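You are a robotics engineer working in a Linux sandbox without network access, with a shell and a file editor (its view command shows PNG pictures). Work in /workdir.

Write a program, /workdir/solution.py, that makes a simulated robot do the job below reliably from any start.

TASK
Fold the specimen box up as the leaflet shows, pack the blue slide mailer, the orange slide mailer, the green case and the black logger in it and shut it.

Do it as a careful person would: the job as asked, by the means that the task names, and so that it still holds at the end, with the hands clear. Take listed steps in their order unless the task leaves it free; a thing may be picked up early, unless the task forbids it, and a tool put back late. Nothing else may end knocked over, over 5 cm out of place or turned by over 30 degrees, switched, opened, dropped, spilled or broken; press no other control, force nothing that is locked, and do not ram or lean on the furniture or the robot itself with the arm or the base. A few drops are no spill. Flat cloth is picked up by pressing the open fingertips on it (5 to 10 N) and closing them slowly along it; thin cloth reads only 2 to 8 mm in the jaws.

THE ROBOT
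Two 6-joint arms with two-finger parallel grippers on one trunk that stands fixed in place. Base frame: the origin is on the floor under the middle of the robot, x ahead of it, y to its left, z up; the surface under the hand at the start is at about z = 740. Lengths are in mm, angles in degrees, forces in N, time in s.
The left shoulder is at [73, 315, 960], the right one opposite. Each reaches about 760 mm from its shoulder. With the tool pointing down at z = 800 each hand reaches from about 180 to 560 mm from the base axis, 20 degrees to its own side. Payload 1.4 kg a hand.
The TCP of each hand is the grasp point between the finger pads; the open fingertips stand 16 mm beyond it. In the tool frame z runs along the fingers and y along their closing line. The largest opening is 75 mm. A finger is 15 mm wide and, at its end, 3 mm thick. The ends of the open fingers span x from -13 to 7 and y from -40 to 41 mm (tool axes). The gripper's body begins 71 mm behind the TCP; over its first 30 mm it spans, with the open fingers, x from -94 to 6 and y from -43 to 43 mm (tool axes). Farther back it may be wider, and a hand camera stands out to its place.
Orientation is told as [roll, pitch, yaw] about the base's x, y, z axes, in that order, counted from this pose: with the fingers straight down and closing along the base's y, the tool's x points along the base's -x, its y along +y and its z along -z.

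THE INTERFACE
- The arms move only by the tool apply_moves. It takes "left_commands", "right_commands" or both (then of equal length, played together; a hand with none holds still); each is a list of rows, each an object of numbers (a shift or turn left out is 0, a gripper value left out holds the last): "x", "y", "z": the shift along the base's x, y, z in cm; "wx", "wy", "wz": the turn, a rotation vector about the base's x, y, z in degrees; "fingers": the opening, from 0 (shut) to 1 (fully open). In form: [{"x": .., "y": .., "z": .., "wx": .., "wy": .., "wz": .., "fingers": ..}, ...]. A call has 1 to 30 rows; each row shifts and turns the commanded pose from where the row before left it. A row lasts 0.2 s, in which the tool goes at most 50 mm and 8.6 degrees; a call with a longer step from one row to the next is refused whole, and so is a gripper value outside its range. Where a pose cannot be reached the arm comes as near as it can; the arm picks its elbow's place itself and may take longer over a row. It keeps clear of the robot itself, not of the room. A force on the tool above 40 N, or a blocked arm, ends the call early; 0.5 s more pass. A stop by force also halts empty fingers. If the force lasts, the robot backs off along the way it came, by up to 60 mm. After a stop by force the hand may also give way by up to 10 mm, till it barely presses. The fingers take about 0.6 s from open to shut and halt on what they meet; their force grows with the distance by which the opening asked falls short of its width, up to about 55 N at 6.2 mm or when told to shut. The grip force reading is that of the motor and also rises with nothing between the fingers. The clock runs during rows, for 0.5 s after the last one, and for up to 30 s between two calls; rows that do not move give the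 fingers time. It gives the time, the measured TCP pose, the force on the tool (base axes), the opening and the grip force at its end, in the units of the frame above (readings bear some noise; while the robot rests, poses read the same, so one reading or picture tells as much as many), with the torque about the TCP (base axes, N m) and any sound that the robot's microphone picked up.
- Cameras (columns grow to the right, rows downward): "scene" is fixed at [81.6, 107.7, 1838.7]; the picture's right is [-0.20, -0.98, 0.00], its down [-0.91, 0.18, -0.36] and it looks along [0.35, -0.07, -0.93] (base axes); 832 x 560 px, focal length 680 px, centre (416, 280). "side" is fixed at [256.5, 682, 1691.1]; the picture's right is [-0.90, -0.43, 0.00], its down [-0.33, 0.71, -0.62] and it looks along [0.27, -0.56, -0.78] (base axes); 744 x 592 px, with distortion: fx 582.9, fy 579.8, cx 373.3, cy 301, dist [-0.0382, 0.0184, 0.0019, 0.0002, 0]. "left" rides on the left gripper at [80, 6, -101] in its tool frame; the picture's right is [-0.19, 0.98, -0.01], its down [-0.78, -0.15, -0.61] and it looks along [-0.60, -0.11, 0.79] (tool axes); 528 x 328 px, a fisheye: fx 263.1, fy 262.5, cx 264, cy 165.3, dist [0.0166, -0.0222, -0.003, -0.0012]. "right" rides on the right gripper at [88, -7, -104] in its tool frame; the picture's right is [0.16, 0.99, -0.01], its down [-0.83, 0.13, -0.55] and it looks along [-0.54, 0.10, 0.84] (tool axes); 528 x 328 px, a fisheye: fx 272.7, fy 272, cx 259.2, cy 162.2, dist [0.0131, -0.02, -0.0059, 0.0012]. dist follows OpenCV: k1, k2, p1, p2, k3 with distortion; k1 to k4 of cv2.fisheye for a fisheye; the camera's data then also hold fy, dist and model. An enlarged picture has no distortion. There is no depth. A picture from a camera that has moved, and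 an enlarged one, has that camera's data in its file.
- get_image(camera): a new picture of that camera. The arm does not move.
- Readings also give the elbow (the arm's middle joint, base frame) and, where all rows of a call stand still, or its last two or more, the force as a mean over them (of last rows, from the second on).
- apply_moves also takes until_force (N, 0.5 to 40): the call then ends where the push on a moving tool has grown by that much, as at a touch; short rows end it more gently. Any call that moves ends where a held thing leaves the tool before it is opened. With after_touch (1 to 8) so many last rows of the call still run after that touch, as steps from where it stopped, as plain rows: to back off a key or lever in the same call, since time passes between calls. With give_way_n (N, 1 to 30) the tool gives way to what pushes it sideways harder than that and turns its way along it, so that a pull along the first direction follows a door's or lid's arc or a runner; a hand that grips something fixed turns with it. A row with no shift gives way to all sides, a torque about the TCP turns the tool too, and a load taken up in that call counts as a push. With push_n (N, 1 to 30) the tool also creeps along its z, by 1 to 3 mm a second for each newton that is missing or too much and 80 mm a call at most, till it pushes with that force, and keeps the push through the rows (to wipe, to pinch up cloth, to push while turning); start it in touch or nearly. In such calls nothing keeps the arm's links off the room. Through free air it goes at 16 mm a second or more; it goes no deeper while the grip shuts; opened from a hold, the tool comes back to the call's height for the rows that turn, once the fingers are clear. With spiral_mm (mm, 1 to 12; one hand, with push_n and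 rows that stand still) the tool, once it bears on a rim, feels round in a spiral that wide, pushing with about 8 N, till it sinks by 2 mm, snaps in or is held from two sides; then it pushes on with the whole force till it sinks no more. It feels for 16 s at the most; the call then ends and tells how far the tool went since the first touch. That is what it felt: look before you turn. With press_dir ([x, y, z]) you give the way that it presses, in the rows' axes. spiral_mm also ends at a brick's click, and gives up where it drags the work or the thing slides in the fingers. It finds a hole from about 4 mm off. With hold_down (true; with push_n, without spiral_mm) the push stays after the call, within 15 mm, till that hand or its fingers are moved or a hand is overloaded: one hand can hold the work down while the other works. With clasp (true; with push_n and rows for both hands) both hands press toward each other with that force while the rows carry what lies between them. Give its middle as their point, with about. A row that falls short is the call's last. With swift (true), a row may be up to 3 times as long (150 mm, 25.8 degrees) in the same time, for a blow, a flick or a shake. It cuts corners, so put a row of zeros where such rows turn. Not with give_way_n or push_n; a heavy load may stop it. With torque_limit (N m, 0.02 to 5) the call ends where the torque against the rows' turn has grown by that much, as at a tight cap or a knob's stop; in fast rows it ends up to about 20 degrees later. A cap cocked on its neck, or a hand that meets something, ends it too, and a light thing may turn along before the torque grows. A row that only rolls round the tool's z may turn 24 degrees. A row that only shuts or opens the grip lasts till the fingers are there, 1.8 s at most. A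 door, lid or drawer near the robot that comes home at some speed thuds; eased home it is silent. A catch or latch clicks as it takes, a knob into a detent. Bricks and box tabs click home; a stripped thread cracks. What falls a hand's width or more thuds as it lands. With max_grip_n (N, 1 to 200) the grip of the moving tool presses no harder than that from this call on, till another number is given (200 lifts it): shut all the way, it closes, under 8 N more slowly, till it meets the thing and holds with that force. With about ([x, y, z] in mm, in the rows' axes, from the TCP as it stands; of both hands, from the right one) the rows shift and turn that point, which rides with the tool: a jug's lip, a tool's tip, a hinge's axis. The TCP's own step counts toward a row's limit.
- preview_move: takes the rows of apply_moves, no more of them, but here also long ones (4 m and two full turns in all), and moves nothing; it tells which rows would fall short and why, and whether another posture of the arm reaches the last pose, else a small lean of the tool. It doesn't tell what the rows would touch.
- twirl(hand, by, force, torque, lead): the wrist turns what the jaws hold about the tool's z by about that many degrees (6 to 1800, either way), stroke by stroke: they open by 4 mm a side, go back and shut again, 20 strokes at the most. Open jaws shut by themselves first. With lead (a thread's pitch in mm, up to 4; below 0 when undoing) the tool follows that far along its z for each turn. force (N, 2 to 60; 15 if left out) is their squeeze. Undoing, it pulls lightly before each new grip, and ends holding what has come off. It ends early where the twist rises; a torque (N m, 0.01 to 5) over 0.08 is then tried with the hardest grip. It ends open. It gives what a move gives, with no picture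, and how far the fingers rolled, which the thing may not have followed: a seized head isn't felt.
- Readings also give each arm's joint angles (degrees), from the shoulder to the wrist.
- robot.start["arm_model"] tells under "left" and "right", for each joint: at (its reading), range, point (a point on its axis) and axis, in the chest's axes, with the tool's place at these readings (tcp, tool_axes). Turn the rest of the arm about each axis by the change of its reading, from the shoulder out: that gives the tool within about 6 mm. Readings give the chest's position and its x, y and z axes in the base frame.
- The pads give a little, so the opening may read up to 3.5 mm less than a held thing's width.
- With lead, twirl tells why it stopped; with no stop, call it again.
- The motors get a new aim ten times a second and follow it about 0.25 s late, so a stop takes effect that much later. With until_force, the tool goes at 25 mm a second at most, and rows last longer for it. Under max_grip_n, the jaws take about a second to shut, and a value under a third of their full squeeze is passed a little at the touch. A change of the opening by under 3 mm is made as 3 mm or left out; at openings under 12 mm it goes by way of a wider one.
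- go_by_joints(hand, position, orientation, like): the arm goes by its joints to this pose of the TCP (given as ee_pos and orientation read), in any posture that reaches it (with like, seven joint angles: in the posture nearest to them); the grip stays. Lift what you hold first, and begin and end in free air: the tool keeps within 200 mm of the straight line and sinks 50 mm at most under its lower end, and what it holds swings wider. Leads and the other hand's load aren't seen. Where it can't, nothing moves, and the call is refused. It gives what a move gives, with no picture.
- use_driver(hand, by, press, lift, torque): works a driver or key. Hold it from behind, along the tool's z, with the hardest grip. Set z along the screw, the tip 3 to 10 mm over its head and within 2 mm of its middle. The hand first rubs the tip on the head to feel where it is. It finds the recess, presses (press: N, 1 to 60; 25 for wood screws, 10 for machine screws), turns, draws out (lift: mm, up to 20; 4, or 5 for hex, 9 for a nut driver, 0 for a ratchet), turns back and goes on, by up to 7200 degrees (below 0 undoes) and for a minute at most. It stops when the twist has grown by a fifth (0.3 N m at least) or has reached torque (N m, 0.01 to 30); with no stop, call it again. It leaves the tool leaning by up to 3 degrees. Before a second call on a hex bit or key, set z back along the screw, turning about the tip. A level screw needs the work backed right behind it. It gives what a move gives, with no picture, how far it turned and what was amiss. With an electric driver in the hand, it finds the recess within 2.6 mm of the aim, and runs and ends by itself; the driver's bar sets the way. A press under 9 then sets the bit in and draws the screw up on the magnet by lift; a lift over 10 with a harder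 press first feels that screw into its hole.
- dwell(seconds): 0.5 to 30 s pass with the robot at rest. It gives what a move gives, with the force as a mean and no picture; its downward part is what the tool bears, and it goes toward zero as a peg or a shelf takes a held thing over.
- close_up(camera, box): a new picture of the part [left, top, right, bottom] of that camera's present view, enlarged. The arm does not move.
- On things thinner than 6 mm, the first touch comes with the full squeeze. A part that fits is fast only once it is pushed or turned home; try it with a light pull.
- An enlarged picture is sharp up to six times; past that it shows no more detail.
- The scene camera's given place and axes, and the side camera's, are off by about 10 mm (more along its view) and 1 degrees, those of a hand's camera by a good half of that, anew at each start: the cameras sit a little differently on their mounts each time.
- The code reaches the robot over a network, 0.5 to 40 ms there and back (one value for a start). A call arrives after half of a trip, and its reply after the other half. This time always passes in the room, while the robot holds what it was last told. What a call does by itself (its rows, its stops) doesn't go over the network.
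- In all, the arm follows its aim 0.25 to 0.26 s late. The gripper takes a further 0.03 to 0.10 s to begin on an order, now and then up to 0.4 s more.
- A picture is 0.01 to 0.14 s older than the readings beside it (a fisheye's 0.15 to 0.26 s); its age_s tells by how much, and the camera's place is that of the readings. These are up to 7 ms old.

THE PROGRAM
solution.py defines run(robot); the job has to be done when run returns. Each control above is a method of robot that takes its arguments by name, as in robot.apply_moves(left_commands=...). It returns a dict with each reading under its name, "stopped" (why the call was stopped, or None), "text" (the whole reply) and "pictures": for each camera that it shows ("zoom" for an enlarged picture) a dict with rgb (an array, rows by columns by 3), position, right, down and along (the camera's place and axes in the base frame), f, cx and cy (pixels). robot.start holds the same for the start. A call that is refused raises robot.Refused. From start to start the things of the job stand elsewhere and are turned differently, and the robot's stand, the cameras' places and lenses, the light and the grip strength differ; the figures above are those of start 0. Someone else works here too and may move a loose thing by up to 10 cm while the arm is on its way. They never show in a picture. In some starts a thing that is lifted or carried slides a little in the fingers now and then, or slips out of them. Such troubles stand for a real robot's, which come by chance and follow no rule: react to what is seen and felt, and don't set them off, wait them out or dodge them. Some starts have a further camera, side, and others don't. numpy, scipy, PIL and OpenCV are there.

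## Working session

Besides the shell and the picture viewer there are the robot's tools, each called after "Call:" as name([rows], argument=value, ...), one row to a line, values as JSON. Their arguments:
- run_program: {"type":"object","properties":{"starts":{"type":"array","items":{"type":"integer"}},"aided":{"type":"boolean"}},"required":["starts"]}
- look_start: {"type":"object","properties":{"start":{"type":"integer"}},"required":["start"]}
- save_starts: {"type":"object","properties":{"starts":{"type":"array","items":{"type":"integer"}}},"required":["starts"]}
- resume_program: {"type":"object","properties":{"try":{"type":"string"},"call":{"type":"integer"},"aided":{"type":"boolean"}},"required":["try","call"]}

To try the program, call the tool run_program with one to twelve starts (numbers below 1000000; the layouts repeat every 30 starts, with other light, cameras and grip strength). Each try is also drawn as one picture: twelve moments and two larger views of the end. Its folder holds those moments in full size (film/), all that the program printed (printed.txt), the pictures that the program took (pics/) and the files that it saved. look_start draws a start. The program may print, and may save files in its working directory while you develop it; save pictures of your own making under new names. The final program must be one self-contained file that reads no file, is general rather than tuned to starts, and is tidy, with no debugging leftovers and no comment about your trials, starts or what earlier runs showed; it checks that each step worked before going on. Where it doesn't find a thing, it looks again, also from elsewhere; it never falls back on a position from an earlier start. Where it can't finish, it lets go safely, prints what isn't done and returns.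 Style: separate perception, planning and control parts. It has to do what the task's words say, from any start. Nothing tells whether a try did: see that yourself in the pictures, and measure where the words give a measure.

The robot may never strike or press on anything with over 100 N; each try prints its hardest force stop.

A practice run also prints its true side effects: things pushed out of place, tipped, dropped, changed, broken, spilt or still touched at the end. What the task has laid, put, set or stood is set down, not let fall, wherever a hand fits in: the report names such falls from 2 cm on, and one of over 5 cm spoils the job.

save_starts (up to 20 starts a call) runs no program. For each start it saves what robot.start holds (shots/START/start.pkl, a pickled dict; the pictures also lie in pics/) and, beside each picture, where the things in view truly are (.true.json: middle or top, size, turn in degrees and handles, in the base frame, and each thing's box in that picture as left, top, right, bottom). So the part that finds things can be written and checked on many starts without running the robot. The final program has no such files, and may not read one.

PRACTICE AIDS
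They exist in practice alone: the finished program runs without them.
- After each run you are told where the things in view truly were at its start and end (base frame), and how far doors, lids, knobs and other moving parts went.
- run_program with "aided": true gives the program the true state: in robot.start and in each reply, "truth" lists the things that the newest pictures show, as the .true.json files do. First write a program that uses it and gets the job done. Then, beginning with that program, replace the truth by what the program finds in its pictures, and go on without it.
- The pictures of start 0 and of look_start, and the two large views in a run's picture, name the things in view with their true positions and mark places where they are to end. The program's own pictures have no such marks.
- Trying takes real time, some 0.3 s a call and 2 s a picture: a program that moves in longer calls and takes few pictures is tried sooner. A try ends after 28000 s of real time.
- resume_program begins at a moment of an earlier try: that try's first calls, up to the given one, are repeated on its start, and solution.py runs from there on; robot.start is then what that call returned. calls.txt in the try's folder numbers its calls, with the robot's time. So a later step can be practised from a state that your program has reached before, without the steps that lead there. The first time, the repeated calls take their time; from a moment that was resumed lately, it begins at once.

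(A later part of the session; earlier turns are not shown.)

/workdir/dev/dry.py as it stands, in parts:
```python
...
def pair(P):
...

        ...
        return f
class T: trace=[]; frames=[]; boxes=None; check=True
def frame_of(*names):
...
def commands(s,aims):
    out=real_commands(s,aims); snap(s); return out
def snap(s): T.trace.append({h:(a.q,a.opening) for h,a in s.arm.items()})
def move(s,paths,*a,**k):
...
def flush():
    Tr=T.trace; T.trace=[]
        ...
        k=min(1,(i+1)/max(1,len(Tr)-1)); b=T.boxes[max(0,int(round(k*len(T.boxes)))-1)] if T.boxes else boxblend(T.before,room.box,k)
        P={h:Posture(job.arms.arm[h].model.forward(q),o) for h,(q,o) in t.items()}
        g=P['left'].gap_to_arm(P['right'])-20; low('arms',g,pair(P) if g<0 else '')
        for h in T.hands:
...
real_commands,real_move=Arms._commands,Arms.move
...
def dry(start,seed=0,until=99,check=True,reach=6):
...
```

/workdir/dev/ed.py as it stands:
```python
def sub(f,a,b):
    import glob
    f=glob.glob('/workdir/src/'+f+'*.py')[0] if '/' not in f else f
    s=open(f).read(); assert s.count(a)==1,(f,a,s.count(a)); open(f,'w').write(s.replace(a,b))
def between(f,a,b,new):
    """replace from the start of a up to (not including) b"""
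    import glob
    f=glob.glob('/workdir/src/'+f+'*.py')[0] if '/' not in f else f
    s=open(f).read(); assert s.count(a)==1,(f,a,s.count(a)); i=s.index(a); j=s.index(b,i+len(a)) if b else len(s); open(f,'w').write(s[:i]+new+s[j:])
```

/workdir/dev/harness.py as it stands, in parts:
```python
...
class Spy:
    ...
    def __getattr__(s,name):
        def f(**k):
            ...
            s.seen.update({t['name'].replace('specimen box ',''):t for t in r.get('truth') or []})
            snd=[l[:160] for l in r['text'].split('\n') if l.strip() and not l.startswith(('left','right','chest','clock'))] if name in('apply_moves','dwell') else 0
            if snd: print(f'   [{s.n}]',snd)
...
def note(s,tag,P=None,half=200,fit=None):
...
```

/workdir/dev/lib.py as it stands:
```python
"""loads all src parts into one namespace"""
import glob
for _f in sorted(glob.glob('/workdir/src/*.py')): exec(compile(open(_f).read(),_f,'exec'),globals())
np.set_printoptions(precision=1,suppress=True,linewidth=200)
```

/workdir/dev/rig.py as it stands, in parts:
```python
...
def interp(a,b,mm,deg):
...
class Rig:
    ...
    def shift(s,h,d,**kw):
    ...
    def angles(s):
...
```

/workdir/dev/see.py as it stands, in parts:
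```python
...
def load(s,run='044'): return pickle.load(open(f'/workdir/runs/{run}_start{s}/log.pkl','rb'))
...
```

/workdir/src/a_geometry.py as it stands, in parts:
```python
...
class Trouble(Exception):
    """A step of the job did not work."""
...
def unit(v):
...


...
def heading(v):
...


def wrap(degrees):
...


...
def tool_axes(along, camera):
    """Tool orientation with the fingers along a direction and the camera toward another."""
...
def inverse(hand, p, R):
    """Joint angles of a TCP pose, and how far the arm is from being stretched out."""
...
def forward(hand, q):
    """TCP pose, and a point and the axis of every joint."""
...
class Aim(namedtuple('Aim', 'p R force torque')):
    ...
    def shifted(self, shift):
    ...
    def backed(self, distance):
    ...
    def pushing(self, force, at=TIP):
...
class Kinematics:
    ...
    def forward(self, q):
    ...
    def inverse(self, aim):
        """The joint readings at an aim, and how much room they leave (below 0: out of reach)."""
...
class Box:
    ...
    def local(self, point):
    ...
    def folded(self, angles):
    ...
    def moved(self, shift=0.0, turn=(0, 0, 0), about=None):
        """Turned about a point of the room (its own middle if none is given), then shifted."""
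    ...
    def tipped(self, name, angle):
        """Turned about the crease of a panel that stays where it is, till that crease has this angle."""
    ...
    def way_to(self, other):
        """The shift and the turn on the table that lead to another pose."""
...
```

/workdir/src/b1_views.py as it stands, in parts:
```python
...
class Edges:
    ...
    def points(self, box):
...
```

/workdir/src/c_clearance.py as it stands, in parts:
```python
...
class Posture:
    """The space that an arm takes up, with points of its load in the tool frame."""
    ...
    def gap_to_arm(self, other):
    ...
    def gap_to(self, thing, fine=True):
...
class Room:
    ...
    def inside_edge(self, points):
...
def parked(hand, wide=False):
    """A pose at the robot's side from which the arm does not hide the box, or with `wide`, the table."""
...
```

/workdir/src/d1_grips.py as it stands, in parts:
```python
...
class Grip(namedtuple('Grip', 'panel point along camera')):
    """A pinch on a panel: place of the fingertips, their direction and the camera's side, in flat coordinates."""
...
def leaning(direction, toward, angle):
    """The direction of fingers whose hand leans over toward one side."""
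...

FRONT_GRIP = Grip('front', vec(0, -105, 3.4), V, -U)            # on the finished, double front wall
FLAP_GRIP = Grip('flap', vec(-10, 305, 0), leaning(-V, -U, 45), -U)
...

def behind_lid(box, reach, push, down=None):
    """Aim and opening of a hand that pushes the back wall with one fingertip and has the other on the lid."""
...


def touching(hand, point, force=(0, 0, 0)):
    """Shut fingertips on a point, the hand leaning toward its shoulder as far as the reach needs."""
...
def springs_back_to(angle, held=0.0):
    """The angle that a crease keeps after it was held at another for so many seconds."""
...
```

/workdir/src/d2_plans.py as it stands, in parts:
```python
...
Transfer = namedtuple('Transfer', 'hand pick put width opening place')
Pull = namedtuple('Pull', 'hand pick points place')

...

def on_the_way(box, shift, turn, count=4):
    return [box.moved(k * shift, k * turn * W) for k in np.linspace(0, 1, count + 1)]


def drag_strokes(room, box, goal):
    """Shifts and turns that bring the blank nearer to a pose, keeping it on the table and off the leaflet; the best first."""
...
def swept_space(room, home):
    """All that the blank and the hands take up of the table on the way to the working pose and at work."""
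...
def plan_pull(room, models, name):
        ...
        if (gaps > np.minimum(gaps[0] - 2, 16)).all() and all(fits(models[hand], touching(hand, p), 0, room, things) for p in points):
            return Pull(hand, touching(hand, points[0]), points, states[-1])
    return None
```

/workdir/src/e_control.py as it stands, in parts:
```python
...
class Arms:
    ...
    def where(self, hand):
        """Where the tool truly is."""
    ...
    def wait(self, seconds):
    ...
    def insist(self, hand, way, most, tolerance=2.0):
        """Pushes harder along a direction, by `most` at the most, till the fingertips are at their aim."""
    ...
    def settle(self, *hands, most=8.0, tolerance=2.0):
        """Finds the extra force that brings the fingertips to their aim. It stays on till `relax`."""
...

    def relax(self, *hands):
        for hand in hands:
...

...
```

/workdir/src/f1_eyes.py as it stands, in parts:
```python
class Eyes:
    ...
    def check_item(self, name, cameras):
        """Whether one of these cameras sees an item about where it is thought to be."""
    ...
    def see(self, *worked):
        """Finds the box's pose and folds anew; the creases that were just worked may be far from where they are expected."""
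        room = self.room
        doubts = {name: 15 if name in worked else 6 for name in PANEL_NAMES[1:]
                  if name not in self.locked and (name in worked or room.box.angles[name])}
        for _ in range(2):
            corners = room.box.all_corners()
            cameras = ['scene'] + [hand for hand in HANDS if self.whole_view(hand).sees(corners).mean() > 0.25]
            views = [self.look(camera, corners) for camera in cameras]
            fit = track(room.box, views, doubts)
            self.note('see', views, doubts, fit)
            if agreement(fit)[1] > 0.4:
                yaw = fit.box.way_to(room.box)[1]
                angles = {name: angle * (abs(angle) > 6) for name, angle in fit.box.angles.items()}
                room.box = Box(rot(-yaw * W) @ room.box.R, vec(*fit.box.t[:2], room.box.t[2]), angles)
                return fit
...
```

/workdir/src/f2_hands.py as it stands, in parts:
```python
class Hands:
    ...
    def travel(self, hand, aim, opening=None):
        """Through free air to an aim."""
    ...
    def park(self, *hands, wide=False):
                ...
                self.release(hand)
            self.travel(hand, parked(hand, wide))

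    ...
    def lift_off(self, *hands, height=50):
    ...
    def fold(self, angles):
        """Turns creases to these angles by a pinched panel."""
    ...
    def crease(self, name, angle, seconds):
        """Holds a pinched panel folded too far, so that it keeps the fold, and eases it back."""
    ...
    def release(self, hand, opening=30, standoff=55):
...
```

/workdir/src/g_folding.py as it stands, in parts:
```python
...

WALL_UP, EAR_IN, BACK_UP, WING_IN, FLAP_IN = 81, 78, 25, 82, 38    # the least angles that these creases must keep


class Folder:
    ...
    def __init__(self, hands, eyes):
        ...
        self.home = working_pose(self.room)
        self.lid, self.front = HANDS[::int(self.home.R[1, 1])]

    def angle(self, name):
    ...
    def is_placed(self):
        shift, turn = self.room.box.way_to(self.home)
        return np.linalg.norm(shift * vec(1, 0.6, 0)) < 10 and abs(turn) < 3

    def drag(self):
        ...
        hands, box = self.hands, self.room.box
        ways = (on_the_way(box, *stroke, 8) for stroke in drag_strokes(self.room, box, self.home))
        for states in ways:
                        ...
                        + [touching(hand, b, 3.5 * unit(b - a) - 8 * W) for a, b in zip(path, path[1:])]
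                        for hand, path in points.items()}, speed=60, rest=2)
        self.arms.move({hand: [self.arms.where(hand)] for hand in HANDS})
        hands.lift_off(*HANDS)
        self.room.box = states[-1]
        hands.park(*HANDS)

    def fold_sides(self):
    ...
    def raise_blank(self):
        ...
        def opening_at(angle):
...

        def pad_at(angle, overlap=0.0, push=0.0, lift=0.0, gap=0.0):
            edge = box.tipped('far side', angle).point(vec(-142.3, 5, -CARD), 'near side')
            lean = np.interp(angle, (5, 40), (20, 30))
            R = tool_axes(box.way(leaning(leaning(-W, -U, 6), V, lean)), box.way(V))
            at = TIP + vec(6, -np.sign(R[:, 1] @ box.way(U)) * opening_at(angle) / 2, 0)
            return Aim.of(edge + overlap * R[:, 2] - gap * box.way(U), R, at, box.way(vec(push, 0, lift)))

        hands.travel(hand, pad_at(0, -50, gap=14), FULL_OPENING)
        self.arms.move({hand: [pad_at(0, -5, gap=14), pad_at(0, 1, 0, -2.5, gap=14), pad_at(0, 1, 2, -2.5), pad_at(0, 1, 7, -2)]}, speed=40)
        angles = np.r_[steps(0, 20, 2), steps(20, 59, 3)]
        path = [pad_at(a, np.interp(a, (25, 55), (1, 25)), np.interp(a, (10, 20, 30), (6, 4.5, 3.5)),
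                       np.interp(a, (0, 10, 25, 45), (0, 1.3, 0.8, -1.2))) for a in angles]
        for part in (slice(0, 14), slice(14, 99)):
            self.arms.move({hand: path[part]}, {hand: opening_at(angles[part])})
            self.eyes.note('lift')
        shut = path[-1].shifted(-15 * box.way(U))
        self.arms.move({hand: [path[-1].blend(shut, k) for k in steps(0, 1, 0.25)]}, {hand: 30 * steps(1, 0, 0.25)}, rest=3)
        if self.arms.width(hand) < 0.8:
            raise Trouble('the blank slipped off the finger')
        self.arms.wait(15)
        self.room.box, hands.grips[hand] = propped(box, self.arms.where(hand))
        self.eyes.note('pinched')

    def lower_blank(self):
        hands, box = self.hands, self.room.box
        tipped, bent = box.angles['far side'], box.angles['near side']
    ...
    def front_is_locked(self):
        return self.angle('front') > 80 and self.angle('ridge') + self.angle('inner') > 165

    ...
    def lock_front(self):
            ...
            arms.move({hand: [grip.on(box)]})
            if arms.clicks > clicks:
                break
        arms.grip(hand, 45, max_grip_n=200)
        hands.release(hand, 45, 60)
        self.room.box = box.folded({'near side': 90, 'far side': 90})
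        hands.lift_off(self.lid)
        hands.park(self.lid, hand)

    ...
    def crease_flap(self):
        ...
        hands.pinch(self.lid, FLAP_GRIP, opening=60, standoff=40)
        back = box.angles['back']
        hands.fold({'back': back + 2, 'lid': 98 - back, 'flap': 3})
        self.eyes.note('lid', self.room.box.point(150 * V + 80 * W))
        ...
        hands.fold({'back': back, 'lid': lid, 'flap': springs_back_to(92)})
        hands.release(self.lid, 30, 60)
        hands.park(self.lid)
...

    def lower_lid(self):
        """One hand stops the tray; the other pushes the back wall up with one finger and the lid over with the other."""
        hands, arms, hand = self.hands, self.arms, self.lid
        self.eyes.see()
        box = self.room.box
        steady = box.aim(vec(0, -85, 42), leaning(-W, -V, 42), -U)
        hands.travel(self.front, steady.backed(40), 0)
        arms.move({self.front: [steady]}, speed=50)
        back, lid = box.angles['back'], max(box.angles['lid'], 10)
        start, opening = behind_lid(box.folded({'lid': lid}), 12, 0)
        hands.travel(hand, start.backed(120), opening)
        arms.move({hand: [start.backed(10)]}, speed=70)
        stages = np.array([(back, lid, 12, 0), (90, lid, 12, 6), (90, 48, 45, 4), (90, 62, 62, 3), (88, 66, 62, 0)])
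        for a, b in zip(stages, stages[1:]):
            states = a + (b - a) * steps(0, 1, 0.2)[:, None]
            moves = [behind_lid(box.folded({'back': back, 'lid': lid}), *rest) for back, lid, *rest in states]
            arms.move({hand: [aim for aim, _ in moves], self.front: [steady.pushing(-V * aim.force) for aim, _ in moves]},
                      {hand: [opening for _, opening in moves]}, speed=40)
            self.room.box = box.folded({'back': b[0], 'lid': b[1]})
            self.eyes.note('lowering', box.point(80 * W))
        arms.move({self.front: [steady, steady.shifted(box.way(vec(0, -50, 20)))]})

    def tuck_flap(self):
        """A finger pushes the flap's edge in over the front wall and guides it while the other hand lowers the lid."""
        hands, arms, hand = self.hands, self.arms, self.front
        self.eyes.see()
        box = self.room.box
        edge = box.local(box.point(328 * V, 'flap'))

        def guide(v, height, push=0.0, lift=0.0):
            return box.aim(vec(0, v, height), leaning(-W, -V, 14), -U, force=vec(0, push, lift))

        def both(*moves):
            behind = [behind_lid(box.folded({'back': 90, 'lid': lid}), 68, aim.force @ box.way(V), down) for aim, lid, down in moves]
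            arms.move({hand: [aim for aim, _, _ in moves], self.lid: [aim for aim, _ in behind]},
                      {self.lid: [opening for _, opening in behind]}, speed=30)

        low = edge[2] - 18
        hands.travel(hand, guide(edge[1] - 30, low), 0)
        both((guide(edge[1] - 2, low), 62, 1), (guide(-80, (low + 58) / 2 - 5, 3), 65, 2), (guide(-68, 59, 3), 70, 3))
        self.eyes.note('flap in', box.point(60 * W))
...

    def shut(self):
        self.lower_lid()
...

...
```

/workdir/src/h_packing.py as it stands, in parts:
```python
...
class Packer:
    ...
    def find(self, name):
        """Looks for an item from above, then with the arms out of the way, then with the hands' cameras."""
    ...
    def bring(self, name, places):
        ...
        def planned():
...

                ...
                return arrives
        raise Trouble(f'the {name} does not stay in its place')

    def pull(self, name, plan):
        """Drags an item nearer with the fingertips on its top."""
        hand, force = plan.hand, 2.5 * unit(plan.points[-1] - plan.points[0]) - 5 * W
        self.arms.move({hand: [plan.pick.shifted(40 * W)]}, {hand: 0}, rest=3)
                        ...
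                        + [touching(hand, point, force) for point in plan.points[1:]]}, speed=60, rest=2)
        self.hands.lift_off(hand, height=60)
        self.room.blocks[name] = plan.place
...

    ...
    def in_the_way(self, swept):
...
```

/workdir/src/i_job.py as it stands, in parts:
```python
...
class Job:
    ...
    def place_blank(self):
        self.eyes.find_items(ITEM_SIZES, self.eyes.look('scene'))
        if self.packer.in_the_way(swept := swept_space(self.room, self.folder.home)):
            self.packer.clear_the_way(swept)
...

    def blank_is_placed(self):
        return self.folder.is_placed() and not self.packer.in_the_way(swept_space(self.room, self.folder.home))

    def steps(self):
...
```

```bash
cd /workdir && cp -r src src_ctx7
python3 - <<'E'
import sys; sys.path.insert(0,'dev')
from ed import *
# eyes
sub('f1',"15 if name in worked else 6 for","15 if name in worked else 3 for")
sub('f2',"self.travel(hand, parked(hand, wide))","self.travel(hand, parked(hand, wide), FULL_OPENING)")
# control
sub('e_',"""    def relax(self, *hands):""",'''    def squeeze(self, hand, way, stiffness, most, tolerance=1.5):
        """Like `settle` for two hands that press against each other, this one along a direction; only their distance counts.

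        Returns how far what lies between them has slid that way.
        """
        other = HANDS[hand == 'left']
        for last in 6 * [False] + [True]:
            ahead, slid = ((self.where(h).point() - self.aim(h).point()) @ way for h in (hand, other))
            if last or abs(slid - ahead) < tolerance:
                return slid
            push = np.clip(self.arm[hand].extra @ way + np.clip(stiffness * (slid - ahead), -2.5, 2.5), -most, most)
            self.arm[hand].extra, self.arm[other].extra = push * way, -push * way
            self.move({h: [self.aim(h)] for h in HANDS})

    def relax(self, *hands):''')
# plans
sub('d2',"""def on_the_way(""",'''def lifting_pose(room, home):
    """Where the blank's near edge is lifted: clearly past the table's edge, or with room for a finger on the table."""
    inside = room.inside_edge(home.point(NEAR_EDGE))
    return home.moved((min(-12 - inside, 0) if inside < 8 else max(24 - inside, 0)) * U)


def on_the_way(''')
sub('d2',"Pull = namedtuple('Pull', 'hand pick points place')","Pull = namedtuple('Pull', 'hand pick place')")
sub('d2',"Pull(hand, touching(hand, points[0]), points, states[-1])\n    return None\n",'''Pull(hand, touching(hand, points[0]), states[-1])
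    return None


def adapted(plan, old, new):
    """The plan for an item that is found a little off its expected pose; None if it is far off."""
    turn = wrap(2 * (heading(new.R[:, 0]) - heading(old.R[:, 0]))) / 2
    if np.linalg.norm(new.middle - old.middle) > 10 or abs(turn) > 10:
        return None
    R = rot(turn * W) if isinstance(plan, Transfer) else np.eye(3)
    return plan._replace(pick=plan.pick._replace(p=new.middle + R @ (plan.pick.p - old.middle), R=R @ plan.pick.R))
''')
sub('d1',"FRONT_GRIP = Grip(","NEAR_EDGE = vec(-142.3, 5, -CARD)                               # where a finger lifts the flat blank\nFRONT_GRIP = Grip(")
sub('d1',"def behind_lid(",'''def buckled(lid):
    """The angles at which the lid's far end stands just behind the foot of the back wall, so that a push down bends the lid's crease."""
    return {'back': 84 - heading(vec(51 + 173 * cos(lid), 173 * sin(lid))), 'lid': lid, 'flap': 3}


def behind_lid(''')
# packing
between('h_',"        room = self.room\n        self.find(name)","        raise Trouble(f'the {name} does not stay",'''        room = self.room
        self.find(name)
        for _ in range(4):
            (plan, arrives), expected = planned(), room.blocks[name]
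            self.hands.park(HANDS[plan.hand == 'left'], wide=True)
            self.hands.travel(plan.hand, plan.pick.shifted(55 * W), FULL_OPENING)
            if not self.eyes.check_item(name, (plan.hand, 'scene')):
                self.find(name)
            plan = adapted(plan, expected, room.blocks[name])
            if plan:
                (self.transfer if isinstance(plan, Transfer) else self.pull)(name, plan)
                return arrives
''')
between('h_',"        hand, force = plan.hand, 2.5","        self.hands.lift_off(hand, height=60)",'''        hand, start, end = plan.hand, plan.pick.point(TIP + 6 * U), plan.place.middle + plan.place.half[2] * W
        path = [touching(hand, start + k * (end - start), 2.5 * unit(end - start) - 5 * W) for k in steps(0, 1, 0.1)]
        self.arms.move({hand: [plan.pick.shifted(40 * W)]}, {hand: 0}, rest=3)
        self.arms.move({hand: [plan.pick.shifted(5 * W), plan.pick.pushing(-5 * W), *path]}, speed=60, rest=2)
''')
# job
sub('i_',"swept := swept_space(self.room, self.folder.home)","swept := swept_space(self.room, self.folder.start)")
sub('i_',"in_the_way(swept_space(self.room, self.folder.home))","in_the_way(swept_space(self.room, self.folder.start))")
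# folding
sub('g_',"        self.lid, self.front = HANDS","        self.start = lifting_pose(self.room, self.home)\n        self.lid, self.front = HANDS")
sub('g_',"""self.room.box.way_to(self.home)
        return np.linalg.norm(shift * vec(1, 0.6, 0)) < 10 and abs(turn) < 3""","""self.room.box.way_to(self.start)
        return abs(shift[0]) < 6 and abs(shift[1]) < 14 and abs(turn) < 3""")
sub('g_',"drag_strokes(self.room, box, self.home)","drag_strokes(self.room, box, self.start)")
sub('g_',"""speed=60, rest=2)
        self.arms.move({hand: [self.arms.where(hand)] for hand in HANDS})""","""speed=60, rest=2)
        self.eyes.note('dragged')
        self.arms.settle(*HANDS, most=3, tolerance=3)
        self.eyes.note('settled')
        self.arms.relax(*HANDS)
        self.arms.move({hand: [self.arms.where(hand)] for hand in HANDS})""")
between('g_',"        def pad_at(angle, overlap","        angles = np.r_[steps(0, 20, 2)",'''        def pad_at(angle, overlap=0.0, push=0.0, lift=0.0, gap=0.0):
            edge = box.tipped('far side', angle).point(NEAR_EDGE)
            lean = np.interp(angle, (5, 40), (24, 30))
            R = tool_axes(box.way(leaning(leaning(-W, -U, 6), V, lean)), box.way(V))
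            at = TIP + vec(6, -np.sign(R[:, 1] @ box.way(U)) * opening_at(angle) / 2, 0)
            return Aim.of(edge + overlap * R[:, 2] - gap * box.way(U), R, at, box.way(vec(push, 0, lift)))

        def along_the_card(angle):
            across = np.interp(angle, (0, 10), (0.2, 1.0))
            return pad_at(angle, 0, 7 * cos(angle) + across * sin(angle), across * cos(angle) - 7 * sin(angle))

        meeting = [pad_at(0, -5, gap=9), pad_at(0, 1, 0, -2.5, gap=9), pad_at(0, 1, 2, -2.5), pad_at(0, 1, 7, -2)]
        hands.travel(hand, pad_at(0, -50, gap=9), FULL_OPENING)
        if self.room.inside_edge(box.point(NEAR_EDGE)) > 0:
            # On the table only the finger's very end meets the card: a first, low lift leaves the edge standing off it.
            self.arms.move({hand: meeting}, speed=40)
            self.eyes.note('met')
            for part in np.split(steps(0, 30, 2), 3):
                self.arms.move({hand: [along_the_card(a) for a in part]}, speed=40)
                self.eyes.note('low lift')
            self.arms.wait(15)
            self.arms.move({hand: [along_the_card(a) for a in steps(30, 8, 3)] + [pad_at(8), pad_at(8, gap=9)]}, speed=60)
            self.eyes.note('let down')
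        self.arms.move({hand: meeting}, speed=40)
''')
sub('g_',"""            if arms.clicks > clicks:
                break
""","""            if arms.clicks > clicks:
                self.eyes.locked.update(LOCKED)
                self.room.box = box.folded(LOCKED)
                break
""")
sub('g_',"        self.room.box = box.folded({'near side': 90, 'far side': 90})\n","")
sub('g_',"        return self.angle('front') > 80 and self.angle('ridge') + self.angle('inner') > 165","        return 'front' in self.eyes.locked")
sub('g_',"# the least angles that these creases must keep\n","""# the least angles that these creases must keep
LOCKED = {'near side': 89, 'far side': 89, 'near front ear': 90, 'far front ear': 90, 'front': 90, 'ridge': 83, 'inner': 96}
""")
between('g_',"        back = box.angles['back']\n        hands.fold({'back': back + 2","        hands.release(self.lid, 30, 60)",'''        for lid in (20, 45, 60, 75, 90):
            hands.fold(buckled(lid))
            self.arms.settle(self.lid, most=20, tolerance=5)
            self.eyes.note(f'lid {self.arms.arm[self.lid].extra.round()}', self.room.box.point(150 * V + 80 * W))
        self.arms.wait(10)
        for lid in (75, 60):
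            hands.fold(buckled(lid))
            self.arms.settle(self.lid, most=20, tolerance=5)
        self.arms.relax(self.lid)
        back, lid = box.angles['back'], springs_back_to(90, 10)
        hands.fold({'back': back + 10, 'lid': lid})
        self.eyes.note('eased', self.room.box.point(150 * V + 80 * W))
        hands.fold({'back': back - 12, 'lid': lid - 10, 'flap': 20})
        hands.fold({'flap': 92})
        self.eyes.note('flap', self.room.box.point(150 * V + 80 * W))
        hands.fold({'back': back - 4, 'lid': lid - 2, 'flap': springs_back_to(92)})
''')
between('g_',"    def lower_lid(self):","    def shut(self):",'''    def lower_lid(self):
        """One hand stops the tray; the other pushes the back wall up with one finger and the lid over with the other."""
        hands, arms, hand = self.hands, self.arms, self.lid
        hands.park(*HANDS)
        self.eyes.see('back', 'lid', 'flap')
        box = self.room.box
        steady = box.aim(vec(0, -85, 42), leaning(-W, -V, 50), -U)
        hands.travel(self.front, steady.backed(40), 0)
        arms.move({self.front: [steady]}, speed=50)
        back, lid = box.angles['back'], box.angles['lid']
        start, opening = behind_lid(box, 12, 0)
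        hands.travel(hand, start.backed(70), opening)
        arms.move({hand: [start.backed(10)]}, speed=70)
        stages = np.array([(back, lid, 12, 0), (89, lid, 12, 4), (89, lid + 4, 62, 4), (89, 66, 62, 2)])
        for a, b in zip(stages, stages[1:]):
            states = a + (b - a) * steps(0, 1, 0.2)[:, None]
            moves = [behind_lid(box.folded({'back': back, 'lid': lid}), *rest) for back, lid, *rest in states]
            arms.move({hand: [aim for aim, _ in moves], self.front: [steady.pushing(-V * aim.force) for aim, _ in moves]},
                      {hand: [opening for _, opening in moves]}, speed=40)
            arms.squeeze(self.front, box.way(V), 0.4, 8)
            self.room.box = box.folded({'back': b[0], 'lid': b[1]})
            self.eyes.note(f'lowering {arms.arm[hand].extra.round(1)}', box.point(80 * W))
        arms.relax(*HANDS)
        arms.move({hand: [behind_lid(box.folded({'back': 87, 'lid': 68}), 62, 0.5, 3.5)[0]], self.front: [steady]})
        arms.move({self.front: [steady.shifted(box.way(vec(0, -50, 10)))]})

    def tuck_flap(self):
        """A finger pushes the flap's edge in and dips behind the front wall, where it guides the flap like a shoehorn."""
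        hands, arms, hand = self.hands, self.arms, self.front
        self.eyes.see('back', 'lid', 'flap')
        box = self.room.box
        edge = box.local(box.point(328 * V, 'flap'))
        R = tool_axes(box.way(leaning(-W, -V, 14)), box.way(-U))
        inner_tip = TIP + np.sign(R[:, 1] @ box.way(V)) * 12 * V

        def guide(v, height, push=0.0):
            return Aim.of(box.point(vec(0, v, height)), R, inner_tip, push * box.way(V))

        def both(aim, lid):
            behind, opening = behind_lid(box.folded({'back': 87, 'lid': lid}), 62, aim.force @ box.way(V) + 0.5, 3.5)
            arms.move({hand: [aim], self.lid: [behind]}, {self.lid: [opening]}, speed=30)

        low = edge[2] - 18
        hands.travel(hand, guide(edge[1] - 35, low), 24)
        both(guide(edge[1] - 2, low), 68)
        both(guide(-82, (low + 60) / 2 - 5, 2.5), 68)
        arms.squeeze(hand, box.way(V), 0.2, 9, 3)
        self.eyes.note(f'pushing {arms.arm[hand].extra.round(1)}', box.point(60 * W))
        both(guide(-67, 60, 3), 69)
        slid = arms.squeeze(hand, box.way(V), 0.25, 9)
        self.eyes.note(f'flap in {arms.arm[hand].extra.round(1)}', box.point(60 * W))
        both(guide(-67, 40, 3), 76)
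        self.eyes.note('dipped', box.point(60 * W))
        arms.relax(*HANDS)
        self.room.box = box = box.moved(slid * box.way(V)).folded({'back': 86, 'lid': 77, 'flap': 100})
        both(guide(-71, 40), 76)
        arms.move({self.lid: [arms.aim(self.lid).backed(60).shifted(30 * W)]})
        self.eyes.note('alone', box.point(60 * W))
        self.press_lid()
        arms.move({hand: [guide(-70, 40, 2).shifted(-30 * R[:, 2]), guide(-90, 100)]}, speed=30)
        self.eyes.note('free', box.point(60 * W))
        hands.park(hand)
        arms.wait(20)
        hands.lift_off(self.lid, height=70)
        hands.park(self.lid)
        arms.wait(10)

    def press_lid(self):
        def on_lid(angle, force=0.0):
            point = box.folded({'lid': angle}).point(vec(0, 237, -CARD), 'lid')
            return Aim.of(point, tool_axes(box.way(leaning(-W, V, 50)), box.way(V)), TIP + 6 * U, -force * W)

        arms, box = self.arms, self.room.box
        self.hands.travel(self.lid, on_lid(77).shifted(40 * W), 0)
        arms.move({self.lid: [on_lid(77), on_lid(88, 4)]}, speed=30)
        extra = arms.insist(self.lid, -W, 16, 4)
        self.room.box = box.folded({'back': 88, 'lid': 93, 'flap': 88})
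        self.eyes.note(f'pressed {extra:.0f}', box.point(60 * W))

''')
# dry: commanded postures
sub('/workdir/dev/dry.py',"    out=real_commands(s,aims); snap(s); return out","    out=real_commands(s,aims); T.cq.update({h:inverse(h,c.p,c.R)[0] for h,c in out.items()}); snap(s); return out")
sub('/workdir/dev/dry.py',"{h:(a.q,a.opening) for h,a","{h:(a.q,a.opening,T.cq.get(h,a.q)) for h,a")
sub('/workdir/dev/dry.py',"class T: trace=[];","class T: cq={}; trace=[];")
sub('/workdir/dev/dry.py',"for h,(q,o) in t.items()}\n","""for h,(q,o,_) in t.items()}; C={h:Posture(forward(h,c),o) for h,(q,o,c) in t.items()}; N={h:Posture(forward(h,q),o) for h,(q,o,c) in t.items()}
        for nm,Q in(('CC',C),('CN',dict(left=C['left'],right=N['right'])),('NC',dict(left=N['left'],right=C['right']))):
            g=Q['left'].gap_to_arm(Q['right']); low(nm,g,pair(Q) if g<0 else '')
        for h in T.hands: low(h[0]+' Cplate',C[h].gap_to(PLATE,False)-14)
""")
sub('/workdir/dev/harness.py',"not l.startswith(('left','right','chest','clock'))]","('out of reach' in l or not l.startswith(('left','right','chest','clock')))]")
sub('/workdir/dev/harness.py',"snd=[l[:160]","snd=[l[:230]")
E
cd dev; python3 dry.py 14 | cut -c1-170 & python3 dry.py 20 | cut -c1-170; wait
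```

```text
# 14/0 275s
  ! 20 lift_off:55<lower_blank:129<fold_sides:60 | l reach -0 [25 70 38 55 59 -60]
Trying to fold up the side walls: the left hand cannot reach [536.  10. 757.].
  ! 27 pinch:69<crease_far_wall:151<fold_sides:67 | l reach -6 [27 80 18 72 68 -60]
  ! 28 let_go:36<achieve:91<go:101 | l reach -6 [27 79 18 73 68 -61]
  ! 29 let_go:36<achieve:91<go:101 | l reach -6 [27 79 18 73 68 -61]
Trying to fold up the side walls: the left hand cannot reach [536.  10. 757.].
  ! 35 pinch:69<crease_far_wall:151<fold_sides:67 | l reach -6 [27 80 18 72 68 -60]
  ! 36 let_go:36<achieve:91<go:101 | l reach -6 [27 79 18 73 68 -61]
  ! 37 let_go:36<achieve:91<go:101 | l reach -6 [27 79 18 73 68 -61]
Trying to fold up the side walls: the left hand cannot reach [536.  10. 757.].
  ! 43 pinch:69<crease_far_wall:151<fold_sides:67 | l reach -6 [27 80 18 72 68 -60]
  ! 44 let_go:36<achieve:91<go:101 | l reach -6 [27 79 18 73 68 -61]
  ! 45 let_go:36<achieve:91<go:101 | l reach -6 [27 79 18 73 68 -61]
Trying to fold up the side walls: the left hand cannot reach [536.  10. 757.].
  ! 51 pinch:69<crease_far_wall:151<fold_sides:67 | l reach -6 [27 80 18 72 68 -60]
  ! 52 let_go:36<achieve:91<go:101 | l reach -6 [27 79 18 73 68 -61]
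  ! 53 let_go:36<achieve:91<go:101 | l reach -6 [27 79 18 73 68 -61]
Traceback (most recent call last):
  File "/workdir/dev/harness.py", line 101, in go
    job.achieve(step._replace(tries=min(step.tries,getattr(D,'tries',{}).get(k,99))))
    ~~~~~~~~~~~^^^^^^^^^^^^^^^^^^^^^^^^^^^^^^^^^^^^^^^^^^^^^^^^^^^^^^^^^^^^^^^^^^^^^^
  File "/workdir/src/i_job.py", line 94, in achieve
    raise Trouble('several tries did not work')
lib.Trouble: several tries did not work
# 20/0 896s
  ! 109 carry:78<fold:90<crease_wing:310 | r flap -19 
  ! 110 carry:78<fold:90<crease:94 | r flap -19 
  ! 111 carry:78<fold:90<crease:96 | r flap -11 
  ! 117 carry:78<fold:90<crease_wing:310 | r flap -19 
  ! 118 carry:78<fold:90<crease:94 | r flap -19 
  ! 119 carry:78<fold:90<crease:96 | r flap -11 
  ! 135 carry:78<fold:90<crease_flap:340 | arms -4 fore/j5
Trying to pack the orange slide mailer: the right hand has no way to [ 110. -540.  935.].
  ! 172 let_go:42<achieve:91<go:101 | r flap -12 
== DONE
```

```bash
cd /workdir; ls; wc -l src/*
```

```text
dev
pics
runs
shots
solution.py
src
src_ctx6
src_ctx7
start0
   350 src/a_geometry.py
   313 src/b1_views.py
   127 src/b2_table.py
   147 src/c_clearance.py
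    82 src/d1_grips.py
   196 src/d2_plans.py
   220 src/e_control.py
   131 src/f1_eyes.py
   101 src/f2_hands.py
   432 src/g_folding.py
   122 src/h_packing.py
   108 src/i_job.py
  2329 total
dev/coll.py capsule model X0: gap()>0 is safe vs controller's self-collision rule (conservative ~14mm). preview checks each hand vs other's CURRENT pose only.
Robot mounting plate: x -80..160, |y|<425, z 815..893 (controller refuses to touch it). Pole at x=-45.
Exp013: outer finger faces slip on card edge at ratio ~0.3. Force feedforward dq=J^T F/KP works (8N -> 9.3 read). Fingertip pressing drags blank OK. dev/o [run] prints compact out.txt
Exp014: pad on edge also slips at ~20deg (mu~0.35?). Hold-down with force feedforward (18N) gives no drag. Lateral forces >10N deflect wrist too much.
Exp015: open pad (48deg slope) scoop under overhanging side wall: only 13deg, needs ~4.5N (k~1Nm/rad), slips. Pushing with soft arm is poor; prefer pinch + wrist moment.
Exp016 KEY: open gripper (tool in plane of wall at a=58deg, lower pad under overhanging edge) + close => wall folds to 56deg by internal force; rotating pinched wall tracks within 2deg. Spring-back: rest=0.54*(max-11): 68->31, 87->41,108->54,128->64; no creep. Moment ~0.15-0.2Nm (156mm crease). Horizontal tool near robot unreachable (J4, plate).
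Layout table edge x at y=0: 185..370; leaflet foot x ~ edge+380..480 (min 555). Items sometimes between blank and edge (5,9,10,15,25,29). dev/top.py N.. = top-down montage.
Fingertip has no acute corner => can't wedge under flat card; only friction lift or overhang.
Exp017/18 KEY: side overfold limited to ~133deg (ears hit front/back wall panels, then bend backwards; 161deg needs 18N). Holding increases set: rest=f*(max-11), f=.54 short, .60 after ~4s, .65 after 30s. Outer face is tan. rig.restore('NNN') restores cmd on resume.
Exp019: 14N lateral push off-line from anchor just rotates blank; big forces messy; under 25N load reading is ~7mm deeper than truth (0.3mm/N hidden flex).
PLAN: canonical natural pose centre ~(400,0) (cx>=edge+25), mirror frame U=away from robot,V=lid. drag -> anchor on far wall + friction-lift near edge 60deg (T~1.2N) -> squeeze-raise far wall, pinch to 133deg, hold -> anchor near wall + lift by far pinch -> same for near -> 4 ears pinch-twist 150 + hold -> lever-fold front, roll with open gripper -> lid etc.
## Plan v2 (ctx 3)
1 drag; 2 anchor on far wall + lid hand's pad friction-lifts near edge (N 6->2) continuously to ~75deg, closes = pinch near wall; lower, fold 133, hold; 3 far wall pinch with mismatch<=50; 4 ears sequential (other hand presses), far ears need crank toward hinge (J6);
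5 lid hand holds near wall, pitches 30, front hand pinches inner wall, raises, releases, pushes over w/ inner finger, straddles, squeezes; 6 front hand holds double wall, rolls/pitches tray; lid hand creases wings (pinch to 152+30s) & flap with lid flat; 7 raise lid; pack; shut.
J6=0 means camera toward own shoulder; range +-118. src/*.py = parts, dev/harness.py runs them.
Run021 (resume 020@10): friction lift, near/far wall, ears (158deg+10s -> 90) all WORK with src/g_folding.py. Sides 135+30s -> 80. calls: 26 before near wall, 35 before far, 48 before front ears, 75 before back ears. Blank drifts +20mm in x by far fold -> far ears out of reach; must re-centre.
Run022 (resume 020@10): walls+4 ears OK (call 92 = before raise_front, 112 = before roll_front). Lift got 15mm lag at 54deg (cause?). raise_front OK. roll_front FAILED: front wall went to 95 (stop), ears pushed to 120, inner wall landed on ears.
Roll failure analysis: with sides at 80 the front wall passes between them and levers ears in. Need sides >=86 (pinch to 146deg; ears bend back ~2.7deg/deg past 133; near wall needs blank yawed +20). Ridge crease folds first, inner stays ~14 until ridge is down. Keep >=8deg joint-limit margin (offsets).
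```

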